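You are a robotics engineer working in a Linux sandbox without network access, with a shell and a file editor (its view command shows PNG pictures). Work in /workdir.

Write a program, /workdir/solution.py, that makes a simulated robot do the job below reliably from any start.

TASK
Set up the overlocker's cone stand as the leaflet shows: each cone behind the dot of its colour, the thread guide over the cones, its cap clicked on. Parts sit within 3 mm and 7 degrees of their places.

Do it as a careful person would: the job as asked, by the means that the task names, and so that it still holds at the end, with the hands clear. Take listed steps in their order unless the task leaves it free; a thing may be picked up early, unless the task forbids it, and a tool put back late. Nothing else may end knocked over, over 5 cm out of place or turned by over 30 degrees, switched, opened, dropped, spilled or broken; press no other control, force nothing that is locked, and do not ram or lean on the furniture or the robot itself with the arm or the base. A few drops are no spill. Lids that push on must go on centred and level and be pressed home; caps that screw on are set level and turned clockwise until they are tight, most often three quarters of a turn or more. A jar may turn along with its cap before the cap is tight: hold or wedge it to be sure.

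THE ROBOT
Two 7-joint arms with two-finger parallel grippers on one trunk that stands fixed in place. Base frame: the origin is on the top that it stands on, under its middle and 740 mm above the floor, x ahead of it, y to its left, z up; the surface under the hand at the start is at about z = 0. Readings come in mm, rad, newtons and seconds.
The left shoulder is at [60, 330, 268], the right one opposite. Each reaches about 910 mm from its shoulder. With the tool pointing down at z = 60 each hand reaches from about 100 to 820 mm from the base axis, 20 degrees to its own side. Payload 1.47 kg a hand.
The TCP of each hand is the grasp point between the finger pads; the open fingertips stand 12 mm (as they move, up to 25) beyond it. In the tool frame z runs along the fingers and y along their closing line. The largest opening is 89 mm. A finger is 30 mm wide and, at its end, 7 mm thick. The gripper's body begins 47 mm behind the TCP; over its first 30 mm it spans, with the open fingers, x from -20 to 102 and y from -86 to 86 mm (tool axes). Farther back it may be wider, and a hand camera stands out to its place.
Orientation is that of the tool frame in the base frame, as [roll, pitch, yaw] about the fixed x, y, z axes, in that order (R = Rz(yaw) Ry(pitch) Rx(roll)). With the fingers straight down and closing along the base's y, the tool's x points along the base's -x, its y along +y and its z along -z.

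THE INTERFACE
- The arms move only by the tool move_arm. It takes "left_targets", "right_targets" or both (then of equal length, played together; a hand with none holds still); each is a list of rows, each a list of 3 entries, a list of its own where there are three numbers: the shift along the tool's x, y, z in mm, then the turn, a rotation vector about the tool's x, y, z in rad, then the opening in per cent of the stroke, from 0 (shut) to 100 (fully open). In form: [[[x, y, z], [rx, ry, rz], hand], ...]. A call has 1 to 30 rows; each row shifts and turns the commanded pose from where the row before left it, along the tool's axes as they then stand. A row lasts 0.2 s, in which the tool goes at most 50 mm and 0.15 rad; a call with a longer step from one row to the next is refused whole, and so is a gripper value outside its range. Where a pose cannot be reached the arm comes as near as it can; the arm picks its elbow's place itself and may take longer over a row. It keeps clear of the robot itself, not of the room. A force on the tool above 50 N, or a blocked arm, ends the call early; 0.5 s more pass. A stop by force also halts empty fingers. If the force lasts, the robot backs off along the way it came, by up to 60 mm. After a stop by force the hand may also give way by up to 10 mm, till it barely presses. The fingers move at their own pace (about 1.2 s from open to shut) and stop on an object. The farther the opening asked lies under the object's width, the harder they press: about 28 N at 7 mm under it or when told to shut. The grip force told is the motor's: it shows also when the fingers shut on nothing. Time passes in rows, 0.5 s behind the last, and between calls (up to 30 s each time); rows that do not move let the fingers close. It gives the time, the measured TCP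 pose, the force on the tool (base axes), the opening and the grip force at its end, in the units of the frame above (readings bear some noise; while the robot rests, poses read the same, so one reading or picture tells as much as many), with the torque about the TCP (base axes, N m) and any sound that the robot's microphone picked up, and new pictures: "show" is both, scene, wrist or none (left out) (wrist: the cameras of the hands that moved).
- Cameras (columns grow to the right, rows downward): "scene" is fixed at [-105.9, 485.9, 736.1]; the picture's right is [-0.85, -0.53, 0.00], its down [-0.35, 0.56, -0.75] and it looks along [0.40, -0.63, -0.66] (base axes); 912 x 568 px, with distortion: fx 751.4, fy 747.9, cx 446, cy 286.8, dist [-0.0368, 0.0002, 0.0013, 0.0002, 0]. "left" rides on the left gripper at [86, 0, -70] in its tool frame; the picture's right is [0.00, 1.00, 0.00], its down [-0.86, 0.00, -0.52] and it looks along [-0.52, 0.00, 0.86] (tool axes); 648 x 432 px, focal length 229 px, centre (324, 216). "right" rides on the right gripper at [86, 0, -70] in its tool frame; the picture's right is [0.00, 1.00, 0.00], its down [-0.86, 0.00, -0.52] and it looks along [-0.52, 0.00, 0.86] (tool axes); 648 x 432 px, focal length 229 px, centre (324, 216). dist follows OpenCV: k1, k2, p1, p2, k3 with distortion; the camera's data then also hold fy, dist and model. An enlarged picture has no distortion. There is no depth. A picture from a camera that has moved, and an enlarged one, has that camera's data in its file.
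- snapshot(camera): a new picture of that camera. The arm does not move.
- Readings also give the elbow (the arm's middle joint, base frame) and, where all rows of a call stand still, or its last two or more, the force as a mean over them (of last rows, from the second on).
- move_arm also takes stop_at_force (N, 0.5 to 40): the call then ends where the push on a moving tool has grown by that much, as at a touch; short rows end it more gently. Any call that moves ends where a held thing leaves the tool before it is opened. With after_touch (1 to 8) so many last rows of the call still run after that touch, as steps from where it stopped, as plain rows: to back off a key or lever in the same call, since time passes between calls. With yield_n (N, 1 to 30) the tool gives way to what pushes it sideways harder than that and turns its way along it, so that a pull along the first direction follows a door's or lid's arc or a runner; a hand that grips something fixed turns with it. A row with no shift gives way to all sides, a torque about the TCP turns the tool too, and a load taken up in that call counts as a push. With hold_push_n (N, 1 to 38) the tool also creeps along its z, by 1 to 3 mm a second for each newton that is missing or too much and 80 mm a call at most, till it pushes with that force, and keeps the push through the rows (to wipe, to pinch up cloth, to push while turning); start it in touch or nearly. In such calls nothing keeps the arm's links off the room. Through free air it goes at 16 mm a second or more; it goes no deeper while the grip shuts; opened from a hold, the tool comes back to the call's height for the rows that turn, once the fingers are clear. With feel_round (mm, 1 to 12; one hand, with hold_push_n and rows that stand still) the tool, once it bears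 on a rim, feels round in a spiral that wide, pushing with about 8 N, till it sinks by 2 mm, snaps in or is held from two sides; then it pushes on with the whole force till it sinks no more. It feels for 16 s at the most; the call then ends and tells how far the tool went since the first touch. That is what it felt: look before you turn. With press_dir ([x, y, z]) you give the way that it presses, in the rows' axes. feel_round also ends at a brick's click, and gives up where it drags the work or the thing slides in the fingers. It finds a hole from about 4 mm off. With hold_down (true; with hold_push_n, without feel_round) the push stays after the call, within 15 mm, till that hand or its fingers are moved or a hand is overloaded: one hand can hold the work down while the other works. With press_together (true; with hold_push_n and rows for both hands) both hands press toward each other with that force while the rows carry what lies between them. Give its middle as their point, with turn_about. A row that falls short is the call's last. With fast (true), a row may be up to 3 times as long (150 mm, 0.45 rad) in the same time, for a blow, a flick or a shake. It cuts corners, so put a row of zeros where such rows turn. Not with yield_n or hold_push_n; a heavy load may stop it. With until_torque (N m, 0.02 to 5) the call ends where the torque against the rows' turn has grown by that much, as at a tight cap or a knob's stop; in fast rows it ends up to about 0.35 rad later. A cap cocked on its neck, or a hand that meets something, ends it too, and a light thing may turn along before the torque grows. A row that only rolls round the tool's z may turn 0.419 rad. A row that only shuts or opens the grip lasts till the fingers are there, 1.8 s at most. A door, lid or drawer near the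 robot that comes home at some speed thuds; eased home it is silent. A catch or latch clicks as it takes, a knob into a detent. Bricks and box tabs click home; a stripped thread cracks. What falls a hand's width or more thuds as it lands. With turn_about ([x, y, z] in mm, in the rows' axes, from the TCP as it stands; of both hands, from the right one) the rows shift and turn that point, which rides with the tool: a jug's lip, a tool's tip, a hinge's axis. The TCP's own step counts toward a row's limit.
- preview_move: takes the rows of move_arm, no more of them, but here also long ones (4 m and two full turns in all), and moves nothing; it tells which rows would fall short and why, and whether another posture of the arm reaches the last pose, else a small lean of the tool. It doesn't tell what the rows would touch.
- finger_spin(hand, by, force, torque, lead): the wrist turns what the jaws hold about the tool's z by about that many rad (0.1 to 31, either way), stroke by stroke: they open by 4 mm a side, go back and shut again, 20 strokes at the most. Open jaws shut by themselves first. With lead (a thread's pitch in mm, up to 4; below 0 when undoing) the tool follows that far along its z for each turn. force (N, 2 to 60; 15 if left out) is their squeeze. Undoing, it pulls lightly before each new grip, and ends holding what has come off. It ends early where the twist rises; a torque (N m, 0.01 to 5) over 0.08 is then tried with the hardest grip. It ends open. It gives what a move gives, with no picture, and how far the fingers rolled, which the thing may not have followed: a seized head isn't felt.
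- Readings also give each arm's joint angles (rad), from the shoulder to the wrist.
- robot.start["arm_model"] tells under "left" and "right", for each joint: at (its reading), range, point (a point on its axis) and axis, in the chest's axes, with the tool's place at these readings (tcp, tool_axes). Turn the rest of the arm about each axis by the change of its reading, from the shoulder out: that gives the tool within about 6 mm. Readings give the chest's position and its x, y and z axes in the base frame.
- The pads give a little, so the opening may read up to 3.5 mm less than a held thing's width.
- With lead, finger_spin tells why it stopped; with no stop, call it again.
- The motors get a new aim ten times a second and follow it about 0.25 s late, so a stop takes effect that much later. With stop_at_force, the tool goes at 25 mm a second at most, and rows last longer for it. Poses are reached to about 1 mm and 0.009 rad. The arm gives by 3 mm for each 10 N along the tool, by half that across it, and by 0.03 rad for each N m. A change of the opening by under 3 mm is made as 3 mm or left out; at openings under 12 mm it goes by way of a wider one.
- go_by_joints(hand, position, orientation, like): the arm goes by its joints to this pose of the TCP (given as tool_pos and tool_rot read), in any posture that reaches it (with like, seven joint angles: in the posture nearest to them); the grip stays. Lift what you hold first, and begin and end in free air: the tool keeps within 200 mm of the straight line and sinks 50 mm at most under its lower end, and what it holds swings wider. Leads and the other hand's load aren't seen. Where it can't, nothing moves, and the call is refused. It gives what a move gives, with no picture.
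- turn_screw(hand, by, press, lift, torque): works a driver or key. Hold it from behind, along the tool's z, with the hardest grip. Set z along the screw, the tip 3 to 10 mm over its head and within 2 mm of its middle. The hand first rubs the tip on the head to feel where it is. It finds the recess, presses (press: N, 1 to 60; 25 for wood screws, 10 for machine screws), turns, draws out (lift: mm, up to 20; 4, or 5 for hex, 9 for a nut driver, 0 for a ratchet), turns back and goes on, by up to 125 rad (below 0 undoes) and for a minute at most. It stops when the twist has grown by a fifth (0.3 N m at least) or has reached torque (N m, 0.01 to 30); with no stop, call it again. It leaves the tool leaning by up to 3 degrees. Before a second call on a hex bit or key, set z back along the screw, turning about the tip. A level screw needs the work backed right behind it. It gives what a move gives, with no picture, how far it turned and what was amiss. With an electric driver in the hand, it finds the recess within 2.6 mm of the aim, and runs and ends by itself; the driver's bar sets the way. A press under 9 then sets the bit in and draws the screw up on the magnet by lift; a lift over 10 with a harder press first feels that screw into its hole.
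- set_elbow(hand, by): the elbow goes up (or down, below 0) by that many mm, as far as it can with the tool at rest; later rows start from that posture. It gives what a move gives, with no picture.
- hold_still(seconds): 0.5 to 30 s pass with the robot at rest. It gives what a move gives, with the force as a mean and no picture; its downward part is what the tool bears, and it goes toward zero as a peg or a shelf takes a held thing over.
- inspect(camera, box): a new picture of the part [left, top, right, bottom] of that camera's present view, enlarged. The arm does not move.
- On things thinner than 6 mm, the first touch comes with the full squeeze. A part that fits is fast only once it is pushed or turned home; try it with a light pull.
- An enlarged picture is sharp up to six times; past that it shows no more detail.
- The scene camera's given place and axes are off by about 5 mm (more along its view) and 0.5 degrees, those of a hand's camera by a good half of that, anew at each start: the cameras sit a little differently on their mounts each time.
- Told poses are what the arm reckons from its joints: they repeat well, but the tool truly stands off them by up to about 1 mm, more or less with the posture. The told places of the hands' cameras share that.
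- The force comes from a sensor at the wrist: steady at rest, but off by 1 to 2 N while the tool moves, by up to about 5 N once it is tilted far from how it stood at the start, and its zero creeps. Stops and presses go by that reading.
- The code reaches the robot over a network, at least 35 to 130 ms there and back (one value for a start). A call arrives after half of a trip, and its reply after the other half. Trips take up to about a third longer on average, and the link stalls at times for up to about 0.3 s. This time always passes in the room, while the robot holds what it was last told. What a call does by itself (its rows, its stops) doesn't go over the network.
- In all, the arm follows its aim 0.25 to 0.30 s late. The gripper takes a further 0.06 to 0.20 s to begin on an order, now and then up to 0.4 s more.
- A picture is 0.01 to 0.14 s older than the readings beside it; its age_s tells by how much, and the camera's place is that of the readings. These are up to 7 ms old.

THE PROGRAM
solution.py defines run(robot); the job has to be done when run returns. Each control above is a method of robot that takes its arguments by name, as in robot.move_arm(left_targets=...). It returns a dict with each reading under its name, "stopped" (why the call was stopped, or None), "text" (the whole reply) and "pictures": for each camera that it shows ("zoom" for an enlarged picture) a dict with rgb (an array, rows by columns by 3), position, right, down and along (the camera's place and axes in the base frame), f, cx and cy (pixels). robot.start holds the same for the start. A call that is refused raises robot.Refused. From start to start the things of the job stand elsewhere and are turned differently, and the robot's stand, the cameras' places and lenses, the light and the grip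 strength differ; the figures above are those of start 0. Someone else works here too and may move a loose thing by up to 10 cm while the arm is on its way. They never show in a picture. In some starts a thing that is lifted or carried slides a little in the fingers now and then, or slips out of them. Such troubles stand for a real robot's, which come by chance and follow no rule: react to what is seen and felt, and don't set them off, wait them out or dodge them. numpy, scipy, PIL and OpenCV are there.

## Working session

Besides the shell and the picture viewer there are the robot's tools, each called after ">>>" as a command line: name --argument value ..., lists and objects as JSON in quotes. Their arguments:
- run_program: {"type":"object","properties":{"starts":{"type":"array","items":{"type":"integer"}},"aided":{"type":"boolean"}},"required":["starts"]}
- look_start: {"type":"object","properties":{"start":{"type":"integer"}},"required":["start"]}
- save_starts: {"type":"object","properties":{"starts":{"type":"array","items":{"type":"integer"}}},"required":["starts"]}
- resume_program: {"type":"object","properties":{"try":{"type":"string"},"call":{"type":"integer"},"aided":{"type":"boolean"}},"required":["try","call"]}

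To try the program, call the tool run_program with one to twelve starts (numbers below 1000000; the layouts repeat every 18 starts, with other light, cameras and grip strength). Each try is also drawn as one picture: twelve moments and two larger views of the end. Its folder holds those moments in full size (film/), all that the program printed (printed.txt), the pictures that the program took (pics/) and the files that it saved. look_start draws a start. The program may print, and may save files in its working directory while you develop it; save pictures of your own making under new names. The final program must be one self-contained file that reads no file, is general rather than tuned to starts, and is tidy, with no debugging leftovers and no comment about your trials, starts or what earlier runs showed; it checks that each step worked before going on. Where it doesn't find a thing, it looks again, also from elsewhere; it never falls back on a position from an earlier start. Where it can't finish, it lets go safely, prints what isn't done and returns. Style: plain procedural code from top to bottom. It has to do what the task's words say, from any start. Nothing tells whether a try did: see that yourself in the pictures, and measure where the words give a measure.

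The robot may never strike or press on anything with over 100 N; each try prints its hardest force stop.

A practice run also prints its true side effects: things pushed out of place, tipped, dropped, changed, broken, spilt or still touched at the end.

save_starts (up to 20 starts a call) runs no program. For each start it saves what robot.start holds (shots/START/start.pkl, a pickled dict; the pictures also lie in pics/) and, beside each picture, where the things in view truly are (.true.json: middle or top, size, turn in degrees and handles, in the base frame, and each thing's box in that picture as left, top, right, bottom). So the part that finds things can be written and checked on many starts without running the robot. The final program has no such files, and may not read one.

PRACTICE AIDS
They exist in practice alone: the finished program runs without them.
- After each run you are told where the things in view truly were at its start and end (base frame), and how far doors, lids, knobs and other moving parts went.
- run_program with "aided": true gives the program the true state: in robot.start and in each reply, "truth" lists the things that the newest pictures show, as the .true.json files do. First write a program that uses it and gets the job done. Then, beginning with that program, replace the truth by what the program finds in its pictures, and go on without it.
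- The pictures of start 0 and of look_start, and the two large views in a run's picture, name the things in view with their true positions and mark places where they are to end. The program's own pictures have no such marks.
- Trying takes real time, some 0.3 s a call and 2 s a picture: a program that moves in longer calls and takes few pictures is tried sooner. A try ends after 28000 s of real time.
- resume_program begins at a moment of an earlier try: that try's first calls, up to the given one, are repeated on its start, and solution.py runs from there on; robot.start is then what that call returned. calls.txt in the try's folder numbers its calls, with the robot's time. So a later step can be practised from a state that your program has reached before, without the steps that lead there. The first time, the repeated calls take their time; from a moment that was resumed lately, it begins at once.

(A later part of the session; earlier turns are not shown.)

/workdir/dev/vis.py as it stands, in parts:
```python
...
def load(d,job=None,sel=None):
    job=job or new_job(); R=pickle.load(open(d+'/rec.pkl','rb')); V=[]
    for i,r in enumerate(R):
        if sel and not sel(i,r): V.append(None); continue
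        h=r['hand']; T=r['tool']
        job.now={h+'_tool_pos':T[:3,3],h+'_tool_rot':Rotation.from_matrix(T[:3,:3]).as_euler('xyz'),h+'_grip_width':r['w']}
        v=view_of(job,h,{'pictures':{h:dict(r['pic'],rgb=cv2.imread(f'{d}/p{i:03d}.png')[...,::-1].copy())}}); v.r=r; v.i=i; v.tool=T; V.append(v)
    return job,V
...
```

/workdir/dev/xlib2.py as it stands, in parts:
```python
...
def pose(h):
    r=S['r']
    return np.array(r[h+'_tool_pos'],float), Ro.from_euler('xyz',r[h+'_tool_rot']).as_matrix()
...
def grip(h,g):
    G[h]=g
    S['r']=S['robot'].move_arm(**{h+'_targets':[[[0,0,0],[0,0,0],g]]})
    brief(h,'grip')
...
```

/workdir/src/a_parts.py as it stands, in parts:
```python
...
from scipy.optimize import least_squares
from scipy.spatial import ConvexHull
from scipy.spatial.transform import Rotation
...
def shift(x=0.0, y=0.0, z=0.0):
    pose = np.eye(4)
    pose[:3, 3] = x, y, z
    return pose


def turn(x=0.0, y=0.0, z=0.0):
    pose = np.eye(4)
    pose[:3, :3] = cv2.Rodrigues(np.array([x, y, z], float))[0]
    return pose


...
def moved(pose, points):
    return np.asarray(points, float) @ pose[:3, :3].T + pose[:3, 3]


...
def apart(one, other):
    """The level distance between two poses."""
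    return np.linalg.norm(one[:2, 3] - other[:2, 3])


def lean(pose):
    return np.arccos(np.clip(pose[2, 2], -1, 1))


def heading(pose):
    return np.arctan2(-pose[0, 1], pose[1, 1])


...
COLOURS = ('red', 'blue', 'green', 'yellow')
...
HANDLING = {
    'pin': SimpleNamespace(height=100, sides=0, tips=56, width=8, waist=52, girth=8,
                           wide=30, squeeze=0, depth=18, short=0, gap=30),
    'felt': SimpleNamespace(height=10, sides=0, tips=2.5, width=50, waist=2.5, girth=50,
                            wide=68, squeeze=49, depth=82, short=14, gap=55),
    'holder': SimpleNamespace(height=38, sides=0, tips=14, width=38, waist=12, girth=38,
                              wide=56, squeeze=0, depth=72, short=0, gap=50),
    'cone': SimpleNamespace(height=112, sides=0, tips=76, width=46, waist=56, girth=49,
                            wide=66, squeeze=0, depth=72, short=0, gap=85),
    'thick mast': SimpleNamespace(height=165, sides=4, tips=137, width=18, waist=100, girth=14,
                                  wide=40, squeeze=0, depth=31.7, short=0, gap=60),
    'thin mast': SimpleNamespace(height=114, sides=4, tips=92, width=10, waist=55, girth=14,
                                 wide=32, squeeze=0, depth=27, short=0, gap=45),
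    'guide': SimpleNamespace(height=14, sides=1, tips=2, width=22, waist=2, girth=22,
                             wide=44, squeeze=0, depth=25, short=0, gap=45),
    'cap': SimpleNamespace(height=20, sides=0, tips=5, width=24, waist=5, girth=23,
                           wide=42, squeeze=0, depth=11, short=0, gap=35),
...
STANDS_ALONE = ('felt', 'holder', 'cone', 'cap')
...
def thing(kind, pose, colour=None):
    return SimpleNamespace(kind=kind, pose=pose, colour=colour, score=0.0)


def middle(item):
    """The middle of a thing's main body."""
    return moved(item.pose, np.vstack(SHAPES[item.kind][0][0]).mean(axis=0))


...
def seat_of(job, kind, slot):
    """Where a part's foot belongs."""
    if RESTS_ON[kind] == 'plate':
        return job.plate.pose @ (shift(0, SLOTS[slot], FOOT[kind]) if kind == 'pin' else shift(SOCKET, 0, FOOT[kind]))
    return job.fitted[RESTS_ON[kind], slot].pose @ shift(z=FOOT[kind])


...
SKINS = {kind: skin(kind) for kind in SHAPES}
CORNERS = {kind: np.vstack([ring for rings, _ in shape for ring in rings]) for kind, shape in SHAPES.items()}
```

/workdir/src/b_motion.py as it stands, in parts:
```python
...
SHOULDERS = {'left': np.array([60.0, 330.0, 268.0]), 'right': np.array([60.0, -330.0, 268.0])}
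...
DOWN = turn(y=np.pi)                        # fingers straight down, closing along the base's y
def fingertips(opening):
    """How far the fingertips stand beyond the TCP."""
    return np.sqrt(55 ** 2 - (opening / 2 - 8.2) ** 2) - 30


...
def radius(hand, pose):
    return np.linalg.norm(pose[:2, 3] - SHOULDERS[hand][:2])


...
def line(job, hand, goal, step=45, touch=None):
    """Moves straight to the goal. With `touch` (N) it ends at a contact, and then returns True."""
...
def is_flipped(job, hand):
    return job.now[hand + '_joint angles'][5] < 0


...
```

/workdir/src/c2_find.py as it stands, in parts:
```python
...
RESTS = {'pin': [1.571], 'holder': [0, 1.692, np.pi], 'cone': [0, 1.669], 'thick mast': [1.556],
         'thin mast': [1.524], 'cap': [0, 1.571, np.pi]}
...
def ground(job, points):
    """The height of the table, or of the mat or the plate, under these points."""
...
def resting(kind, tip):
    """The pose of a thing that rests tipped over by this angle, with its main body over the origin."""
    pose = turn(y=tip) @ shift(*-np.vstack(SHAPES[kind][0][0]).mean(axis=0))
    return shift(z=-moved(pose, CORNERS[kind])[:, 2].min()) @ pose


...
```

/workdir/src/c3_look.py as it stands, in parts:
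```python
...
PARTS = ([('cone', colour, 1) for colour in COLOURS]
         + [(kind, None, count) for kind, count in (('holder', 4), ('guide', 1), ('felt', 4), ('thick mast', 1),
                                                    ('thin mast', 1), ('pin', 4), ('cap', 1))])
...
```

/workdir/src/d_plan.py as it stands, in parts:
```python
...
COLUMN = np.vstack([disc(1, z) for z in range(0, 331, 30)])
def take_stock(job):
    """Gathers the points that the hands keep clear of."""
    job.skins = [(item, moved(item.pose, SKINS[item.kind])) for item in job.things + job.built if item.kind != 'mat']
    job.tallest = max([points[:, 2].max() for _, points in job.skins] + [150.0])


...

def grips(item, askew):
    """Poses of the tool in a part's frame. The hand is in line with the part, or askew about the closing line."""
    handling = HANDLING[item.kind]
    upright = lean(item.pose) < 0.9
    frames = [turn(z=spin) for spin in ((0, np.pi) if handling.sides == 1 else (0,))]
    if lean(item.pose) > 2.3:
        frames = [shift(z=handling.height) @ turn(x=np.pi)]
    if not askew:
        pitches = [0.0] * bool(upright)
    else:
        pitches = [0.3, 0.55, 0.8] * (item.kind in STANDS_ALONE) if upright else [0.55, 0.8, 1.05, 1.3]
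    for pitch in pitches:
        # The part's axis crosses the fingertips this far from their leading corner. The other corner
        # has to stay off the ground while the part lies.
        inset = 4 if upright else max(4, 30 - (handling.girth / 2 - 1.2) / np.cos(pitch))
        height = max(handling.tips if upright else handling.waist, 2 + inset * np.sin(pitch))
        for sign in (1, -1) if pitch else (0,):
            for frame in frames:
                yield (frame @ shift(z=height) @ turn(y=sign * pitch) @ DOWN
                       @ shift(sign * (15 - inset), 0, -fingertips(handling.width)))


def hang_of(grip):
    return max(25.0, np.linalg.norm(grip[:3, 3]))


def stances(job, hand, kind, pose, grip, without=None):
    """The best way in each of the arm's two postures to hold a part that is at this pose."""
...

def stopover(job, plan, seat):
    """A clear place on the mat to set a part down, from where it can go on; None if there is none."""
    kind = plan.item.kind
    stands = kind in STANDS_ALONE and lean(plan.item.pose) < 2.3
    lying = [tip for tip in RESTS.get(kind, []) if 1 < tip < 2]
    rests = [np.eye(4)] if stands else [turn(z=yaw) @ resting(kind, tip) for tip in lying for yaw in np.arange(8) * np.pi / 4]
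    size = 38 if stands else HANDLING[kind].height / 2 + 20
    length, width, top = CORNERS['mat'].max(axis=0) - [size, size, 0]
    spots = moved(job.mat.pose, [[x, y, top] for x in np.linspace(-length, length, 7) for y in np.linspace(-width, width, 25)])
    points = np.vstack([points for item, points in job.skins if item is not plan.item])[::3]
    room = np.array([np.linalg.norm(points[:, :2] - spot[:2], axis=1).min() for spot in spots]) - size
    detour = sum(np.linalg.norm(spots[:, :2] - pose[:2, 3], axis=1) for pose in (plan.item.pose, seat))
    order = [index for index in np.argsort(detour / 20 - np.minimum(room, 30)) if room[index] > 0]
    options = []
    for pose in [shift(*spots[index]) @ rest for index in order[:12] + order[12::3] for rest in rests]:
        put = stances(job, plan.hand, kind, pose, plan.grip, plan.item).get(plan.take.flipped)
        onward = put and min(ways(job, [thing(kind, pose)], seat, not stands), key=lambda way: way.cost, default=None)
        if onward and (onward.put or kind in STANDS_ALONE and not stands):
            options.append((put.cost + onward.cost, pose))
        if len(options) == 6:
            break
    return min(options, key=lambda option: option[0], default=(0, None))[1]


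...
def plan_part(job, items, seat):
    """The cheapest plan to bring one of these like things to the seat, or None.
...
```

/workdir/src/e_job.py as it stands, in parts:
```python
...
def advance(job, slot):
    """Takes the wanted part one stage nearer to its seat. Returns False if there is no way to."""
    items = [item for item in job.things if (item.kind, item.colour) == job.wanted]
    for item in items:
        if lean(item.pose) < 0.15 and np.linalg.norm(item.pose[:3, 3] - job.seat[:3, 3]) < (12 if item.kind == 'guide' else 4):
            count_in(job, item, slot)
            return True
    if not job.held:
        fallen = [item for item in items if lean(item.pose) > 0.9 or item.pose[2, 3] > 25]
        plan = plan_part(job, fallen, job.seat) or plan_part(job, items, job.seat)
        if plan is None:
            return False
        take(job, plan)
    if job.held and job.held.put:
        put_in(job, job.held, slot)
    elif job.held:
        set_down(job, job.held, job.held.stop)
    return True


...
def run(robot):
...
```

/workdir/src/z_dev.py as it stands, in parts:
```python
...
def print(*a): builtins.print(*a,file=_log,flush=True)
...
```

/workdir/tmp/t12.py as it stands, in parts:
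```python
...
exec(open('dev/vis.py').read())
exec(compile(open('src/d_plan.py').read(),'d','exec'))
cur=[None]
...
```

```bash
cd /workdir && cat > dev/mock.py <<'E'
"""kinematic mock with stubbed vision: mock.py START [cover KIND N]"""
import sys,os,pickle,json,time,numpy as np
from scipy.spatial.transform import Rotation as Ro
for f in 'a_parts b_motion c1_fit c2_find c3_look d_plan e_job'.split(): exec(compile(open(f'/workdir/src/{f}.py').read(),f,'exec'),globals())
np.set_printoptions(precision=1,suppress=True,linewidth=200)
NAMES={'spool pin':'pin','felt cushion':'felt','cone holder':'holder'}
def start_of(i):
    s=pickle.load(open(f'/workdir/shots/{i}/start.pkl','rb'))
    s['truth']=sum([json.load(open(f'/workdir/shots/{i}/pics/000_{c}.true.json'))['things'] for c in ('scene','left','right')],[]); return s
class R:
    Refused=KeyError
    def __init__(x,s): x.start=s; x.cur=dict(s,stopped=None,text=''); x.job=None
    def go_by_joints(x,hand,position,orientation,like):
        x.cur=dict(x.cur,**{hand+'_tool_pos':position,hand+'_tool_rot':orientation,hand+'_joint angles':like}); return x.cur
    def move_arm(x,**k):
        h='left' if 'left_targets' in k else 'right'; p=np.array(x.cur[h+'_tool_pos']); M=Ro.from_euler('xyz',x.cur[h+'_tool_rot']).as_matrix()
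        assert len(k[h+'_targets'])<=30
        for d,r,o in k[h+'_targets']:
            assert np.linalg.norm(d)<=50 and np.linalg.norm(r)<=.15 and 0<=o<=100
            p=p+M@d; M=M@Ro.from_rotvec(r).as_matrix()
        json.dumps(k)
        x.cur=dict(x.cur,**{h+'_tool_pos':list(p),h+'_tool_rot':list(Ro.from_matrix(M).as_euler('xyz')),h+'_grip_width':max(o*.892,HANDLING[x.job.wanted[0]].width if x.job.wanted else 0),h+'_gripper_force':20}); return x.cur
    def preview_move(x,**k): return {'text':'every row is in reach'}
def get_bearings(job):
    job.robot.job=job; truth=job.robot.start['truth']; pins=[t['centre'] for t in truth if t['name']=='spool pin']
    x=pins[0][0]; y=[p[1] for p in pins]; y0=min((0,50,100,150,200,300),key=lambda d:sum(min(abs(v-d-17-52*k) for k in range(4)) for v in y))
    job.plate=thing('plate',shift(x+25,y0-200,9)); job.mat=thing('mat',shift(x+100.8,y0-200,0)); job.dots=COLOURS
    job.built+=[job.mat,job.plate,thing('rack',shift(x,y0+95,9)),thing('block',shift(x+175,y0-35,9)),thing('block',shift(x+125,y0-355,9))]
    job.clutter=np.array([[x+288+d,y0+v,30+2*d] for d in range(0,60,15) for v in range(-400,1,15)],float)
    job.things+=[thing('thick mast',shift(x+175,y0-35,9)),thing('thin mast',shift(x+125,y0-355,9)),thing('guide',shift(x+205,y0-200,21)),thing('cap',shift(x+190,y0-560,9))]+[thing('pin',shift(x,y0+17+52*k,9)) for k in range(4)]
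    for t in truth:
        k=NAMES.get(t['name'],'cone' if 'overlock cone' in t['name'] else None)
        if k and k!='pin':
            o=thing(k,shift(*t['centre'])@shift(z=-HANDLING[k].height/2),t['name'].split()[0] if k=='cone' else None)
            if not any(p.kind==k and apart(p.pose,o.pose)<10 for p in job.things): job.things.append(o)
    for k,c,n in PARTS:
        for j in range(n-sum((t.kind,t.colour)==(k,c) for t in job.things)): job.things.append(thing(k,shift(x+160,y0-480+j*60+(k=='holder')*520,9),c))
    take_stock(job)
look_again=measure_loose=sits=lambda *a:True
measure_grip=measure_seat=look_around=survey=lambda *a:None
_take=take
def show(plan): return ' '.join(map(str,(plan.item.kind,middle(plan.item),'L%.1f h%.1f'%(lean(plan.item.pose),heading(plan.item.pose)),plan.hand,'cost %.0f'%plan.cost,'flip',plan.take.flipped,'put' if plan.put else 'stop %s L%.1f'%(plan.stop[:3,3],lean(plan.stop)),'toollean %.2f pitch %.2f'%(np.pi-lean(plan.take.tool),np.arctan2(-plan.grip[0,2],-plan.grip[2,2])))))
def take(job,plan):
    if len(sys.argv)<3: print(' take',show(plan))
    return _take(job,plan)
_fit=fit_part
def fit_part(job,kind,slot):
    if len(sys.argv)>2 and kind in sys.argv[2].split(',') and slot==(2 if kind in('pin','holder','cone','felt') else 0):
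        rng=np.random.default_rng(1); col=job.dots[slot] if kind=='cone' else None; seat=seat_of(job,kind,slot); job.barred=[]
        it=[t for t in job.things if (t.kind,t.colour)==(kind,col)][0]; keep=it.pose; res=[]
        while len(res)<int(sys.argv[3]):
            p=np.array([job.plate.pose[0,3]+rng.uniform(-160,230),job.plate.pose[1,3]+rng.uniform(-450,450),0]); p[2]=ground(job,p[None])[0]
            tip=rng.choice([t for t in RESTS.get(kind,[0]) if t>1] or [0]); it.pose=shift(*p)@turn(z=rng.uniform(0,6.3))@resting(kind,tip); take_stock(job)
            P=moved(it.pose,SKINS[kind]); O=np.vstack([q for i,q in job.skins if i is not it]+[COLUMN*[62,62,1]+[60,y,0] for y in(330,-330)])[::3]
            if np.linalg.norm(P[::4,None,:2]-O[:,:2],axis=2).min()<4 or np.ptp(ground(job,P))>0 or min(radius(h,it.pose) for h in SHOULDERS)<70: continue
            t=time.time(); plan=plan_part(job,[it],seat); res.append('none' if not plan else 'put' if plan.put else 'stop')
            if not plan or len(sys.argv)>4: print('  %.1fs'%(time.time()-t),show(plan) if plan else ('NONE',kind,middle(it),'L%.1f h%.1f'%(lean(it.pose),heading(it.pose)),'gap %.0f'%np.linalg.norm(P[::4,None,:2]-O[:,:2],axis=2).min()))
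        print(kind,{k:res.count(k) for k in set(res)}); it.pose=keep
    return _fit(job,kind,slot)
t=time.time(); run(R(start_of(int(sys.argv[1])))); print('%.0fs'%(time.time()-t))
E
export OMP_NUM_THREADS=1 OPENBLAS_NUM_THREADS=1; ls shots | tr '\n' ' '; python3 dev/mock.py 0 2>&1 | cut -c1-170
```

```text
0 1 10 11 12 13 14 15 16 17 2 3 4 5 6 7 8 9  take pin [182.  17.  59.] L0.0 h-0.0 right cost 18 flip True put toollean 0.00 pitch -0.00
 take pin [182.  69.  59.] L0.0 h-0.0 right cost 7 flip True put toollean 0.00 pitch -0.00
 take pin [182. 121.  59.] L0.0 h-0.0 left cost 14 flip False put toollean 0.00 pitch -0.00
 take pin [182. 173.  59.] L0.0 h-0.0 left cost 13 flip True put toollean 0.00 pitch -0.00
 take felt [  38. -582.    5.] L0.0 h-0.0 right cost 14 flip True put toollean 0.00 pitch -0.00
 take felt [ 235. -604.   14.] L0.0 h-0.0 right cost 10 flip True put toollean 0.00 pitch -0.00
 take felt [ 282. -503.   14.] L0.0 h-0.0 right cost 9 flip True put toollean 0.00 pitch -0.00
 take felt [  29. -429.    5.] L0.0 h-0.0 right cost 87 flip True stop [ 181.8 -525.8    9. ] L0.0 toollean 0.80 pitch 0.80
 take felt [ 181.8 -525.8   14. ] L0.0 h-0.0 right cost 6 flip True put toollean 0.00 pitch -0.00
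 take holder [ 327.  -611.    32.9] L0.0 h-0.0 right cost 8 flip True put toollean 0.00 pitch -0.00
 take holder [ 350.  -526.    32.9] L0.0 h-0.0 right cost 9 flip True put toollean 0.00 pitch -0.00
 take holder [ 353.  -419.    32.9] L0.0 h-0.0 right cost 11 flip True put toollean 0.00 pitch -0.00
 take holder [ 282.  -415.    32.9] L0.0 h-0.0 right cost 9 flip True put toollean 0.00 pitch -0.00
 take cone [272.   45.   62.7] L0.0 h-0.0 right cost 10 flip True put toollean 0.00 pitch -0.00
 take cone [372.  145.   62.7] L0.0 h-0.0 right cost 78 flip False stop [ 383.8 -395.5    9. ] L0.0 toollean 0.00 pitch -0.00
 take cone [ 383.8 -395.5   62.7] L0.0 h2.4 right cost 11 flip True put toollean 0.00 pitch -0.00
 take cone [272.  145.   62.7] L0.0 h-0.0 right cost 9 flip False put toollean 0.00 pitch -0.00
 take cone [372.   45.   62.7] L0.0 h-0.0 right cost 4 flip False put toollean 0.00 pitch -0.00
 take thick mast [357.  -35.   76.5] L0.0 h-0.0 right cost 3 flip False put toollean 0.00 pitch -0.00
 take thin mast [ 307.  -355.    51.5] L0.0 h-0.0 right cost 2 flip False put toollean 0.00 pitch -0.00
 take guide [ 337. -200.   27.] L0.0 h-0.0 right cost 4 flip False put toollean 0.00 pitch 0.00
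 take cap [ 372.  -560.    21.5] L0.0 h-0.0 right cost 3 flip False put toollean 0.00 pitch -0.00
The cap is on, but no click was heard.
8s
```

```bash
cd /workdir && export OMP_NUM_THREADS=1 OPENBLAS_NUM_THREADS=1; (time timeout 550 python3 dev/mock.py 0 "pin,holder,thick mast,guide" 30) > tmp/o1.txt 2>&1 & (time timeout 550 python3 dev/mock.py 9 "pin,cone,thin mast,cap" 30) > tmp/o2.txt 2>&1; wait; cat tmp/o1.txt tmp/o2.txt | sed -E "s/array//; s/ +/ /g" | cut -c1-120
```

```text
 0.0s ('NONE', 'pin', ([ 223.9, -529.4, 13. ]), 'L1.6 h2.5', 'gap 25')
 0.0s ('NONE', 'pin', ([ 126.3, -413.9, 4. ]), 'L1.6 h-1.6', 'gap 10')
 0.0s ('NONE', 'pin', ([349.9, -98.3, 13. ]), 'L1.6 h-0.5', 'gap 6')
 0.0s ('NONE', 'pin', ([ 71.3, -72.8, 4. ]), 'L1.6 h-0.9', 'gap 49')
 0.0s ('NONE', 'pin', ([329.9, -61.5, 13. ]), 'L1.6 h2.7', 'gap 9')
 0.0s ('NONE', 'pin', ([ 435.5, -431.1, 4. ]), 'L1.6 h1.6', 'gap 57')
 0.0s ('NONE', 'pin', ([ 319.2, -534.2, 13. ]), 'L1.6 h2.4', 'gap 4')
 0.0s ('NONE', 'pin', ([ 89.8, -467.1, 4. ]), 'L1.6 h1.8', 'gap 21')
 0.0s ('NONE', 'pin', ([125.5, 239.4, 4. ]), 'L1.6 h-1.5', 'gap 10')
 0.0s ('NONE', 'pin', ([ 76.3, 216.6, 4. ]), 'L1.6 h-2.9', 'gap 48')
 0.0s ('NONE', 'pin', ([ 64.9, -492.6, 4. ]), 'L1.6 h1.2', 'gap 16')
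 0.1s ('NONE', 'pin', ([ 159.4, -562.1, 13. ]), 'L1.6 h-1.6', 'gap 47')
 0.0s ('NONE', 'pin', ([ 91.1, -230.7, 4. ]), 'L1.6 h0.6', 'gap 8')
 0.0s ('NONE', 'pin', ([308.4, -26.4, 13. ]), 'L1.6 h1.0', 'gap 18')
 0.0s ('NONE', 'pin', ([ 72.5, -603. , 4. ]), 'L1.6 h1.3', 'gap 9')
 0.0s ('NONE', 'pin', ([100.8, 235.4, 4. ]), 'L1.6 h0.0', 'gap 30')
 0.0s ('NONE', 'pin', ([130.1, 50.7, 4. ]), 'L1.6 h1.8', 'gap 25')
 0.0s ('NONE', 'pin', ([ 293.6, -307. , 13. ]), 'L1.6 h-2.0', 'gap 11')
 0.0s ('NONE', 'pin', ([404.8, 120.3, 13. ]), 'L1.6 h1.4', 'gap 5')
 0.0s ('NONE', 'pin', ([112., 174., 4.]), 'L1.6 h1.0', 'gap 31')
 0.0s ('NONE', 'pin', ([263. , 183.4, 13. ]), 'L1.6 h0.0', 'gap 7')
pin {'none': 21, 'put': 9}
 0.2s ('NONE', 'holder', ([ 329.7, -162.9, 23.1]), 'L3.1 h1.7', 'gap 4')
 0.0s ('NONE', 'holder', ([109.7, 222.9, 18. ]), 'L1.7 h0.7', 'gap 38')
 0.0s ('NONE', 'holder', ([ 278.2, -415.9, 27. ]), 'L1.7 h-3.1', 'gap 25')
 0.2s ('NONE', 'holder', ([327.8, 102. , 23.1]), 'L3.1 h1.4', 'gap 13')
 0.3s ('NONE', 'holder', ([ 105.7, -216. , 18. ]), 'L1.7 h2.7', 'gap 16')
 0.5s ('NONE', 'holder', ([ 180.3, -160.7, 45.1]), 'L3.1 h-0.0', 'gap 6')
 0.0s ('NONE', 'holder', ([ 89.8, -467.1, 18. ]), 'L1.7 h2.0', 'gap 62')
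 0.9s ('NONE', 'holder', ([125.5, 239.4, 14.1]), 'L3.1 h2.3', 'gap 33')
 0.1s ('NONE', 'holder', ([ 297.2, -307.1, 23.1]), 'L3.1 h2.4', 'gap 15')
 0.1s ('NONE', 'holder', ([ 76.3, 216.6, 18. ]), 'L1.7 h-1.4', 'gap 26')
 0.0s ('NONE', 'holder', ([119.8, -42.8, 18. ]), 'L1.7 h1.0', 'gap 15')
 0.0s ('NONE', 'holder', ([ 64.9, -492.6, 18. ]), 'L1.7 h1.2', 'gap 84')
 0.0s ('NONE', 'holder', ([ 300.8, -104.1, 27. ]), 'L1.7 h0.2', 'gap 15')
 0.0s ('NONE', 'holder', ([ 54.7, -576.3, 18. ]), 'L1.7 h1.4', 'gap 168')
 1.2s ('NONE', 'holder', ([ 83.3, 216.9, 14.1]), 'L3.1 h2.1', 'gap 34')
 0.2s ('NONE', 'holder', ([ 289.7, -545. , 27. ]), 'L1.7 h0.7', 'gap 54')
 0.0s ('NONE', 'holder', ([298.8, 202.2, 27. ]), 'L1.7 h-1.5', 'gap 17')
holder {'none': 17, 'stop': 13}
 0.0s ('NONE', 'thick mast', ([ 71.3, -72.8, 8. ]), 'L1.6 h-0.9', 'gap 15')
 0.0s ('NONE', 'thick mast', ([ 316.6, -489.3, 17. ]), 'L1.6 h2.5', 'gap 14')
 0.0s ('NONE', 'thick mast', ([ 49.3, -413.8, 8. ]), 'L1.6 h2.7', 'gap 11')
 0.0s ('NONE', 'thick mast', ([ 435.5, -431.1, 8. ]), 'L1.6 h1.6', 'gap 74')
 0.0s ('NONE', 'thick mast', ([ 316. , -199.7, 17. ]), 'L1.6 h0.5', 'gap 4')
 0.0s ('NONE', 'thick mast', ([ 237.5, -458.5, 17. ]), 'L1.6 h0.8', 'gap 11')
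 0.0s ('NONE', 'thick mast', ([244.4, 56.6, 17. ]), 'L1.6 h1.9', 'gap 11')
 0.0s ('NONE', 'thick mast', ([ 76.3, 216.6, 8. ]), 'L1.6 h-2.9', 'gap 40')
 0.0s ('NONE', 'thick mast', ([ 326.8, -401.3, 17. ]), 'L1.6 h0.8', 'gap 19')
 0.0s ('NONE', 'thick mast', ([ 64.9, -492.6, 8. ]), 'L1.6 h1.2', 'gap 13')
 0.0s ('NONE', 'thick mast', ([ 280.8, -415.7, 17. ]), 'L1.6 h1.7', 'gap 10')
 0.0s ('NONE', 'thick mast', ([308.4, -26.4, 17. ]), 'L1.6 h1.0', 'gap 20')
 0.0s ('NONE', 'thick mast', ([ 288.9, -425. , 17. ]), 'L1.6 h2.5', 'gap 9')
 0.0s ('NONE', 'thick mast', ([ 72.5, -603. , 8. ]), 'L1.6 h1.3', 'gap 116')
 0.0s ('NONE', 'thick mast', ([ 293.6, -307. , 17. ]), 'L1.6 h-2.0', 'gap 5')
 0.0s ('NONE', 'thick mast', ([ 286.4, -424.8, 17. ]), 'L1.6 h0.6', 'gap 17')
thick mast {'none': 16, 'stop': 8, 'put': 6}
 0.0s ('NONE', 'guide', ([290.9, -25.7, 15. ]), 'L0.0 h-3.0', 'gap 4')
 0.0s ('NONE', 'guide', ([125.5, 239.4, 6. ]), 'L0.0 h-1.5', 'gap 26')
 0.0s ('NONE', 'guide', ([ 280.8, -415.7, 15. ]), 'L0.0 h1.7', 'gap 6')
 0.0s ('NONE', 'guide', ([293.4, -95.3, 15. ]), 'L0.0 h0.2', 'gap 23')
 0.0s ('NONE', 'guide', ([ 312.8, -254.1, 15. ]), 'L0.0 h2.6', 'gap 7')
 0.0s ('NONE', 'guide', ([ 96.3, 228. , 6. ]), 'L0.0 h-1.1', 'gap 34')
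guide {'none': 6, 'put': 24}
The cap is on, but no click was heard.
28s

real	0m28.893s
user	0m27.880s
sys	0m0.646s
 0.0s ('NONE', 'pin', ([ 273.9, -529.4, 13. ]), 'L1.6 h2.5', 'gap 48')
 0.0s ('NONE', 'pin', ([399.9, -98.3, 13. ]), 'L1.6 h-0.5', 'gap 6')
 0.1s ('NONE', 'pin', ([121.3, -72.8, 4. ]), 'L1.6 h-0.9', 'gap 49')
 0.0s ('NONE', 'pin', ([ 161.2, -312.4, 4. ]), 'L1.6 h2.0', 'gap 19')
 0.0s ('NONE', 'pin', ([379.9, -61.5, 13. ]), 'L1.6 h2.7', 'gap 9')
 0.0s ('NONE', 'pin', ([ 485.5, -431.1, 4. ]), 'L1.6 h1.6', 'gap 56')
 0.0s ('NONE', 'pin', ([ 125.5, -418. , 4. ]), 'L1.6 h-1.5', 'gap 8')
 0.0s ('NONE', 'pin', ([ 369.2, -534.2, 13. ]), 'L1.6 h2.4', 'gap 5')
 0.0s ('NONE', 'pin', ([ 170.3, -296.8, 4. ]), 'L1.6 h1.5', 'gap 24')
 0.0s ('NONE', 'pin', ([175.5, 239.4, 4. ]), 'L1.6 h-1.5', 'gap 35')
 0.2s ('NONE', 'pin', ([126.3, 216.6, 4. ]), 'L1.6 h-2.9', 'gap 52')
 0.0s ('NONE', 'pin', ([ 148.5, -301.9, 4. ]), 'L1.6 h2.1', 'gap 24')
 0.0s ('NONE', 'pin', ([358.4, -26.4, 13. ]), 'L1.6 h1.0', 'gap 18')
 0.0s ('NONE', 'pin', ([ 122.5, -603. , 4. ]), 'L1.6 h1.3', 'gap 6')
 0.0s ('NONE', 'pin', ([150.8, 235.4, 4. ]), 'L1.6 h0.0', 'gap 39')
 0.0s ('NONE', 'pin', ([ 387.9, -535.9, 13. ]), 'L1.6 h-1.2', 'gap 4')
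 0.0s ('NONE', 'pin', ([180.1, 50.7, 4. ]), 'L1.6 h1.8', 'gap 25')
 0.0s ('NONE', 'pin', ([ 343.6, -307. , 13. ]), 'L1.6 h-2.0', 'gap 11')
pin {'none': 18, 'stop': 5, 'put': 7}
 0.0s ('NONE', 'cone', ([ 273.9, -529.4, 34. ]), 'L1.7 h2.5', 'gap 80')
 0.1s ('NONE', 'cone', ([121.3, -72.8, 25. ]), 'L1.7 h-0.9', 'gap 38')
 0.1s ('NONE', 'cone', ([419.5, 147. , 34. ]), 'L1.7 h-2.1', 'gap 24')
 0.2s ('NONE', 'cone', ([ 366.6, -489.3, 34. ]), 'L1.7 h2.5', 'gap 21')
 0.0s ('NONE', 'cone', ([ 139.8, -467.1, 25. ]), 'L1.7 h1.8', 'gap 39')
 0.1s ('NONE', 'cone', ([ 287.5, -458.5, 34. ]), 'L1.7 h0.8', 'gap 46')
 0.2s ('NONE', 'cone', ([294.4, 56.6, 34. ]), 'L1.7 h1.9', 'gap 16')
 0.1s ('NONE', 'cone', ([126.3, 216.6, 25. ]), 'L1.7 h-2.9', 'gap 34')
 0.1s ('NONE', 'cone', ([ 114.9, -492.6, 25. ]), 'L1.7 h1.2', 'gap 62')
 0.1s ('NONE', 'cone', ([358.4, -26.4, 34. ]), 'L1.7 h1.0', 'gap 6')
 0.0s ('NONE', 'cone', ([ 338.9, -425. , 34. ]), 'L1.7 h2.5', 'gap 27')
 0.2s ('NONE', 'cone', ([ 122.5, -603. , 25. ]), 'L1.7 h1.3', 'gap 162')
 0.0s ('NONE', 'cone', ([ 336.4, -424.8, 34. ]), 'L1.7 h0.6', 'gap 14')
cone {'none': 13, 'stop': 17}
 0.0s ('NONE', 'thin mast', ([ 273.9, -529.4, 16. ]), 'L1.5 h2.5', 'gap 99')
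 0.0s ('NONE', 'thin mast', ([ 176.3, -413.9, 7. ]), 'L1.5 h-1.6', 'gap 30')
 0.0s ('NONE', 'thin mast', ([ 161.2, -312.4, 7. ]), 'L1.5 h2.0', 'gap 20')
 0.0s ('NONE', 'thin mast', ([ 366.6, -489.3, 16. ]), 'L1.5 h2.5', 'gap 36')
 0.0s ('NONE', 'thin mast', ([ 485.5, -431.1, 7. ]), 'L1.5 h1.6', 'gap 94')
 0.0s ('NONE', 'thin mast', ([ 125.5, -418. , 7. ]), 'L1.5 h-1.5', 'gap 11')
 0.0s ('NONE', 'thin mast', ([ 369.2, -534.2, 16. ]), 'L1.5 h2.4', 'gap 7')
 0.0s ('NONE', 'thin mast', ([ 139.8, -467.1, 7. ]), 'L1.5 h1.8', 'gap 30')
 0.0s ('NONE', 'thin mast', ([ 393.1, -112.7, 16. ]), 'L1.5 h-0.5', 'gap 4')
 0.0s ('NONE', 'thin mast', ([ 366. , -199.7, 16. ]), 'L1.5 h0.5', 'gap 5')
 0.0s ('NONE', 'thin mast', ([ 170.3, -296.8, 7. ]), 'L1.5 h1.5', 'gap 19')
 0.0s ('NONE', 'thin mast', ([340.9, -25.7, 16. ]), 'L1.5 h-3.0', 'gap 7')
 0.0s ('NONE', 'thin mast', ([175.5, 239.4, 7. ]), 'L1.5 h-1.5', 'gap 30')
 0.0s ('NONE', 'thin mast', ([ 146.8, -449.7, 7. ]), 'L1.5 h-2.7', 'gap 73')
thin mast {'none': 14, 'stop': 5, 'put': 11}
 0.0s ('NONE', 'cap', ([ 176.3, -413.9, 11.8]), 'L1.6 h-1.6', 'gap 52')
 0.0s ('NONE', 'cap', ([159.7, 222.9, 11.8]), 'L1.6 h0.7', 'gap 52')
 0.0s ('NONE', 'cap', ([ 328.2, -415.9, 20.8]), 'L1.6 h-3.1', 'gap 35')
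 0.1s ('NONE', 'cap', ([ 155.7, -216. , 11.8]), 'L1.6 h2.7', 'gap 31')
 0.1s ('NONE', 'cap', ([ 166.6, -293.4, 7.5]), 'L3.1 h1.7', 'gap 25')
 0.0s ('NONE', 'cap', ([ 139.8, -467.1, 11.8]), 'L1.6 h2.0', 'gap 88')
 0.1s ('NONE', 'cap', ([294.4, 56.6, 20.8]), 'L1.6 h1.9', 'gap 35')
cap {'none': 7, 'stop': 23}
The cap is on, but no click was heard.
48s

real	0m48.063s
user	0m47.228s
sys	0m0.576s
```

```bash
cd /workdir && python3 - <<'E'
s=open('src/d_plan.py').read()
a=s.index('def grips('); b=s.index('def hang_of')
s=s[:a]+'''def grips(item, askew):
    """Poses of the tool in a part's frame. The hand is in line with the part, or askew about the closing line."""
    handling, upright = HANDLING[item.kind], lean(item.pose) < 0.9
    over = shift(z=handling.height) @ turn(x=np.pi)
    frames = [over] if lean(item.pose) > 2.3 else [np.eye(4)] + [turn(z=np.pi)] * (handling.sides == 1)
    if upright:
        pitches = (0,) if not askew else (0.3, 0.55, 0.8) if item.kind in STANDS_ALONE else ()
    else:
        pitches = (0.55, 0.8, 1.05, 1.3, 1.57, 1.85, 2.1) if askew else ()
    for pitch in pitches:
        # The fingertips reach past the part's axis, but their corners stay off the ground both
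        # while it lies and while it stands.
        beyond = 9 if upright else min(9, handling.girth / 2 - 1.2 - 15 * abs(np.cos(pitch)))
        height = max(2, handling.tips - 2 * pitch if upright else handling.waist) + 15 * np.sin(pitch)
        for sign in (1, -1) if pitch else (0,):
            for frame in frames:
                yield (frame @ shift(-sign * beyond, 0, height) @ turn(y=sign * pitch) @ DOWN
                       @ shift(z=-fingertips(handling.width)))


'''+s[b:]
a=s.index('def stopover(')
s=s[:a]+'''def stands_up(kind, grip):
    """Whether a part can be stood on the mat in this grip."""
    return kind in STANDS_ALONE and grip[2, 2] < -0.45


def stopover(job, plan, seat):
    """A clear place on the mat to set a part down, from where it can go on; None if there is none."""
    kind = plan.item.kind
    rests = [np.eye(4)] if stands_up(kind, plan.grip) else [
        turn(z=yaw) @ resting(kind, tip) for tip in RESTS.get(kind, []) if 1 < tip < 2 for yaw in np.arange(8) * np.pi / 4]
    length, width, top = CORNERS['mat'].max(axis=0) - [38, 38, 0]
    spots = moved(job.mat.pose, [[x, y, top] for x in np.linspace(-length, length, 7) for y in np.linspace(-width, width, 25)])
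    taken = KDTree(np.vstack([points[:, :2] for item, points in job.skins if item is not plan.item]))
    detour = sum(np.linalg.norm(spots[:, :2] - pose[:2, 3], axis=1) for pose in (plan.item.pose, seat))
    spots = spots[np.argsort(detour / 20 - np.minimum(taken.query(spots[:, :2])[0], 70))]
    options = []
    for pose in [shift(*spot) @ rest for spot in [*spots[:12], *spots[12::3]] for rest in rests]:
        points = moved(pose, SKINS[kind][::3])
        if taken.query(points[:, :2])[0].min() < 12 or np.ptp(ground(job, points)) > 1:
            continue
        put = stances(job, plan.hand, kind, pose, plan.grip, plan.item).get(plan.take.flipped)
        onward = put and plan_part(job, [thing(kind, pose)], seat, plan.stops - 1)
        if onward:
            options.append((put.cost + onward.cost, pose))
        if len(options) == 4:
            break
    return min(options, key=lambda option: option[0], default=(0, None))[1]


def ways(job, items, seat, askew):
    """All ways to take one of these like things, each with the stance at the seat if it gets there."""
    plans, puts = [], {}
    for item in items:
        kind = item.kind
        for hand in SHOULDERS:
            for grip in grips(item, askew):
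                for take in stances(job, hand, kind, item.pose, grip, item).values():
                    key = hand, grip.tobytes()
                    if key not in puts and not (askew and kind in STANDS_ALONE):
                        puts[key] = stances(job, hand, kind, seat @ shift(z=HANDLING[kind].short), grip, item)
                    put = puts.get(key, {}).get(take.flipped)
                    stops = 0 if put else 1 if stands_up(kind, grip) or kind not in STANDS_ALONE else 2
                    cost = (take.cost + (put.cost if put else 70 * stops) + 6 * (job.at_work != {hand})
                            + 5 * (take.flipped != is_flipped(job, hand)))
                    if put or askew or kind in STANDS_ALONE:
                        plans.append(SimpleNamespace(cost=cost, item=item, hand=hand, grip=grip, take=take, put=put,
                                                     stops=stops))
    return plans


def plan_part(job, items, seat, stops=2):
    """The cheapest plan to bring one of these like things to the seat with at most so many stops, or None.

    The wrist cannot turn over with a load. A thing that cannot be taken in a way that reaches the
    seat gets a plan with no `put` but a `stop`: a better place, where it is set down first.
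    """
    plans = ways(job, items, seat, False)
    if not any(plan.cost < 60 for plan in plans) and (stops or items and items[0].kind not in STANDS_ALONE):
        plans += ways(job, items, seat, True)
    for plan in sorted(plans, key=lambda plan: plan.cost):
        plan.stop = stopover(job, plan, seat) if 0 < plan.stops <= stops else None
        if plan.put or plan.stop is not None:
            return plan
    return None
'''
open('src/d_plan.py','w').write(s)
s=open('src/a_parts.py').read()
s=s.replace('import ConvexHull','import ConvexHull, KDTree').replace('waist=52,','waist=30,').replace('waist=12,','waist=8,').replace('waist=56,','waist=52,').replace('waist=100,','waist=78,').replace('waist=55,','waist=33,').replace('waist=5,','waist=2,')
open('src/a_parts.py','w').write(s)
s=open('src/e_job.py').read()
s=s.replace('''    if not job.held:
        fallen =''','''    if not job.held:
        take_stock(job)
        items += [thing('pin', item.pose @ shift(z=100) @ turn(x=np.pi)) for item in []]
        fallen =''').replace("        items += [thing('pin', item.pose @ shift(z=100) @ turn(x=np.pi)) for item in []]\n","")
open('src/e_job.py','w').write(s)
E
sed -i 's/t=time.time(); plan=plan_part/t=time.time(); take_stock(job); plan=plan_part/; s/res.append(.none. if not plan else .put. if plan.put else .stop.)/res.append("none" if not plan else plan.stops); TM.append(time.time()-t)/; s/^_fit=fit_part/_fit=fit_part; TM=[]/; s/for k in set(res)})/for k in set(res)},"tmax %.0f"%max(TM))/' dev/mock.py
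export OMP_NUM_THREADS=1 OPENBLAS_NUM_THREADS=1; (timeout 550 python3 dev/mock.py 0 "pin,holder,thick mast" 30) > tmp/o1.txt 2>&1 & (timeout 550 python3 dev/mock.py 9 "pin,cone,thin mast,cap" 30) > tmp/o2.txt 2>&1; wait; cat tmp/o1.txt tmp/o2.txt | sed -E "s/array//; s/ +/ /g" | cut -c1-120
```

```text
 0.0s ('NONE', 'pin', ([ 126.3, -413.9, 4. ]), 'L1.6 h-1.6', 'gap 10')
 0.0s ('NONE', 'pin', ([349.9, -98.3, 13. ]), 'L1.6 h-0.5', 'gap 6')
 0.0s ('NONE', 'pin', ([329.9, -61.5, 13. ]), 'L1.6 h2.7', 'gap 9')
 0.0s ('NONE', 'pin', ([ 435.5, -431.1, 4. ]), 'L1.6 h1.6', 'gap 57')
 0.0s ('NONE', 'pin', ([ 319.2, -534.2, 13. ]), 'L1.6 h2.4', 'gap 4')
 0.0s ('NONE', 'pin', ([125.5, 239.4, 4. ]), 'L1.6 h-1.5', 'gap 10')
 0.0s ('NONE', 'pin', ([ 76.3, 216.6, 4. ]), 'L1.6 h-2.9', 'gap 48')
 0.0s ('NONE', 'pin', ([ 91.1, -230.7, 4. ]), 'L1.6 h0.6', 'gap 8')
 0.1s ('NONE', 'pin', ([308.4, -26.4, 13. ]), 'L1.6 h1.0', 'gap 18')
 0.0s ('NONE', 'pin', ([ 72.5, -603. , 4. ]), 'L1.6 h1.3', 'gap 9')
 0.0s ('NONE', 'pin', ([100.8, 235.4, 4. ]), 'L1.6 h0.0', 'gap 30')
 0.0s ('NONE', 'pin', ([130.1, 50.7, 4. ]), 'L1.6 h1.8', 'gap 25')
 0.0s ('NONE', 'pin', ([ 293.6, -307. , 13. ]), 'L1.6 h-2.0', 'gap 11')
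 0.0s ('NONE', 'pin', ([404.8, 120.3, 13. ]), 'L1.6 h1.4', 'gap 5')
 0.4s ('NONE', 'pin', ([112., 174., 4.]), 'L1.6 h1.0', 'gap 31')
 0.0s ('NONE', 'pin', ([263. , 183.4, 13. ]), 'L1.6 h0.0', 'gap 7')
pin {0: 9, 1: 5, 'none': 16} tmax 1
 0.2s ('NONE', 'holder', ([ 329.7, -162.9, 23.1]), 'L3.1 h1.7', 'gap 4')
 0.0s ('NONE', 'holder', ([109.7, 222.9, 18. ]), 'L1.7 h0.7', 'gap 38')
 0.0s ('NONE', 'holder', ([ 278.2, -415.9, 27. ]), 'L1.7 h-3.1', 'gap 25')
 0.2s ('NONE', 'holder', ([327.8, 102. , 23.1]), 'L3.1 h1.4', 'gap 13')
 0.2s ('NONE', 'holder', ([ 105.7, -216. , 18. ]), 'L1.7 h2.7', 'gap 16')
 1.5s ('NONE', 'holder', ([ 180.3, -160.7, 45.1]), 'L3.1 h-0.0', 'gap 6')
 0.6s ('NONE', 'holder', ([125.5, 239.4, 14.1]), 'L3.1 h2.3', 'gap 33')
 0.1s ('NONE', 'holder', ([ 297.2, -307.1, 23.1]), 'L3.1 h2.4', 'gap 15')
 0.1s ('NONE', 'holder', ([ 76.3, 216.6, 18. ]), 'L1.7 h-1.4', 'gap 26')
 0.0s ('NONE', 'holder', ([119.8, -42.8, 18. ]), 'L1.7 h1.0', 'gap 15')
 1.2s ('NONE', 'holder', ([ 83.3, 216.9, 14.1]), 'L3.1 h2.1', 'gap 34')
holder {1: 2, 2: 17, 'none': 11} tmax 6
 0.0s ('NONE', 'thick mast', ([ 49.3, -413.8, 8. ]), 'L1.6 h2.7', 'gap 11')
 0.0s ('NONE', 'thick mast', ([ 435.5, -431.1, 8. ]), 'L1.6 h1.6', 'gap 74')
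 0.0s ('NONE', 'thick mast', ([ 316. , -199.7, 17. ]), 'L1.6 h0.5', 'gap 4')
 0.0s ('NONE', 'thick mast', ([ 76.3, 216.6, 8. ]), 'L1.6 h-2.9', 'gap 40')
 0.0s ('NONE', 'thick mast', ([ 326.8, -401.3, 17. ]), 'L1.6 h0.8', 'gap 19')
 0.0s ('NONE', 'thick mast', ([308.4, -26.4, 17. ]), 'L1.6 h1.0', 'gap 20')
 0.0s ('NONE', 'thick mast', ([ 293.6, -307. , 17. ]), 'L1.6 h-2.0', 'gap 5')
 0.0s ('NONE', 'thick mast', ([ 286.4, -424.8, 17. ]), 'L1.6 h0.6', 'gap 17')
thick mast {0: 7, 1: 15, 'none': 8} tmax 6
The cap is on, but no click was heard.
82s
 0.0s ('NONE', 'pin', ([399.9, -98.3, 13. ]), 'L1.6 h-0.5', 'gap 6')
 0.0s ('NONE', 'pin', ([ 161.2, -312.4, 4. ]), 'L1.6 h2.0', 'gap 19')
 0.0s ('NONE', 'pin', ([379.9, -61.5, 13. ]), 'L1.6 h2.7', 'gap 9')
 0.0s ('NONE', 'pin', ([ 485.5, -431.1, 4. ]), 'L1.6 h1.6', 'gap 56')
 0.0s ('NONE', 'pin', ([ 125.5, -418. , 4. ]), 'L1.6 h-1.5', 'gap 8')
 0.0s ('NONE', 'pin', ([ 369.2, -534.2, 13. ]), 'L1.6 h2.4', 'gap 5')
 0.0s ('NONE', 'pin', ([ 170.3, -296.8, 4. ]), 'L1.6 h1.5', 'gap 24')
 0.0s ('NONE', 'pin', ([175.5, 239.4, 4. ]), 'L1.6 h-1.5', 'gap 35')
 0.0s ('NONE', 'pin', ([ 148.5, -301.9, 4. ]), 'L1.6 h2.1', 'gap 24')
 0.0s ('NONE', 'pin', ([ 141.1, -230.7, 4. ]), 'L1.6 h0.6', 'gap 19')
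 0.0s ('NONE', 'pin', ([358.4, -26.4, 13. ]), 'L1.6 h1.0', 'gap 18')
 0.0s ('NONE', 'pin', ([ 122.5, -603. , 4. ]), 'L1.6 h1.3', 'gap 6')
 0.0s ('NONE', 'pin', ([150.8, 235.4, 4. ]), 'L1.6 h0.0', 'gap 39')
 0.0s ('NONE', 'pin', ([ 387.9, -535.9, 13. ]), 'L1.6 h-1.2', 'gap 4')
 0.0s ('NONE', 'pin', ([180.1, 50.7, 4. ]), 'L1.6 h1.8', 'gap 25')
 0.0s ('NONE', 'pin', ([ 343.6, -307. , 13. ]), 'L1.6 h-2.0', 'gap 11')
pin {0: 8, 1: 6, 'none': 16} tmax 1
 0.1s ('NONE', 'cone', ([358.4, -26.4, 34. ]), 'L1.7 h1.0', 'gap 6')
cone {1: 17, 2: 12, 'none': 1} tmax 6
 0.0s ('NONE', 'thin mast', ([ 176.3, -413.9, 7. ]), 'L1.5 h-1.6', 'gap 30')
 0.0s ('NONE', 'thin mast', ([ 161.2, -312.4, 7. ]), 'L1.5 h2.0', 'gap 20')
 0.0s ('NONE', 'thin mast', ([ 485.5, -431.1, 7. ]), 'L1.5 h1.6', 'gap 94')
 0.0s ('NONE', 'thin mast', ([ 125.5, -418. , 7. ]), 'L1.5 h-1.5', 'gap 11')
 0.0s ('NONE', 'thin mast', ([ 393.1, -112.7, 16. ]), 'L1.5 h-0.5', 'gap 4')
 0.0s ('NONE', 'thin mast', ([ 366. , -199.7, 16. ]), 'L1.5 h0.5', 'gap 5')
 0.0s ('NONE', 'thin mast', ([ 170.3, -296.8, 7. ]), 'L1.5 h1.5', 'gap 19')
 0.0s ('NONE', 'thin mast', ([175.5, 239.4, 7. ]), 'L1.5 h-1.5', 'gap 30')
thin mast {0: 11, 1: 11, 'none': 8} tmax 6
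 0.0s ('NONE', 'cap', ([ 176.3, -413.9, 11.8]), 'L1.6 h-1.6', 'gap 52')
 0.1s ('NONE', 'cap', ([ 166.6, -293.4, 7.5]), 'L3.1 h1.7', 'gap 25')
cap {1: 4, 2: 24, 'none': 2} tmax 6
The cap is on, but no click was heard.
174s
```

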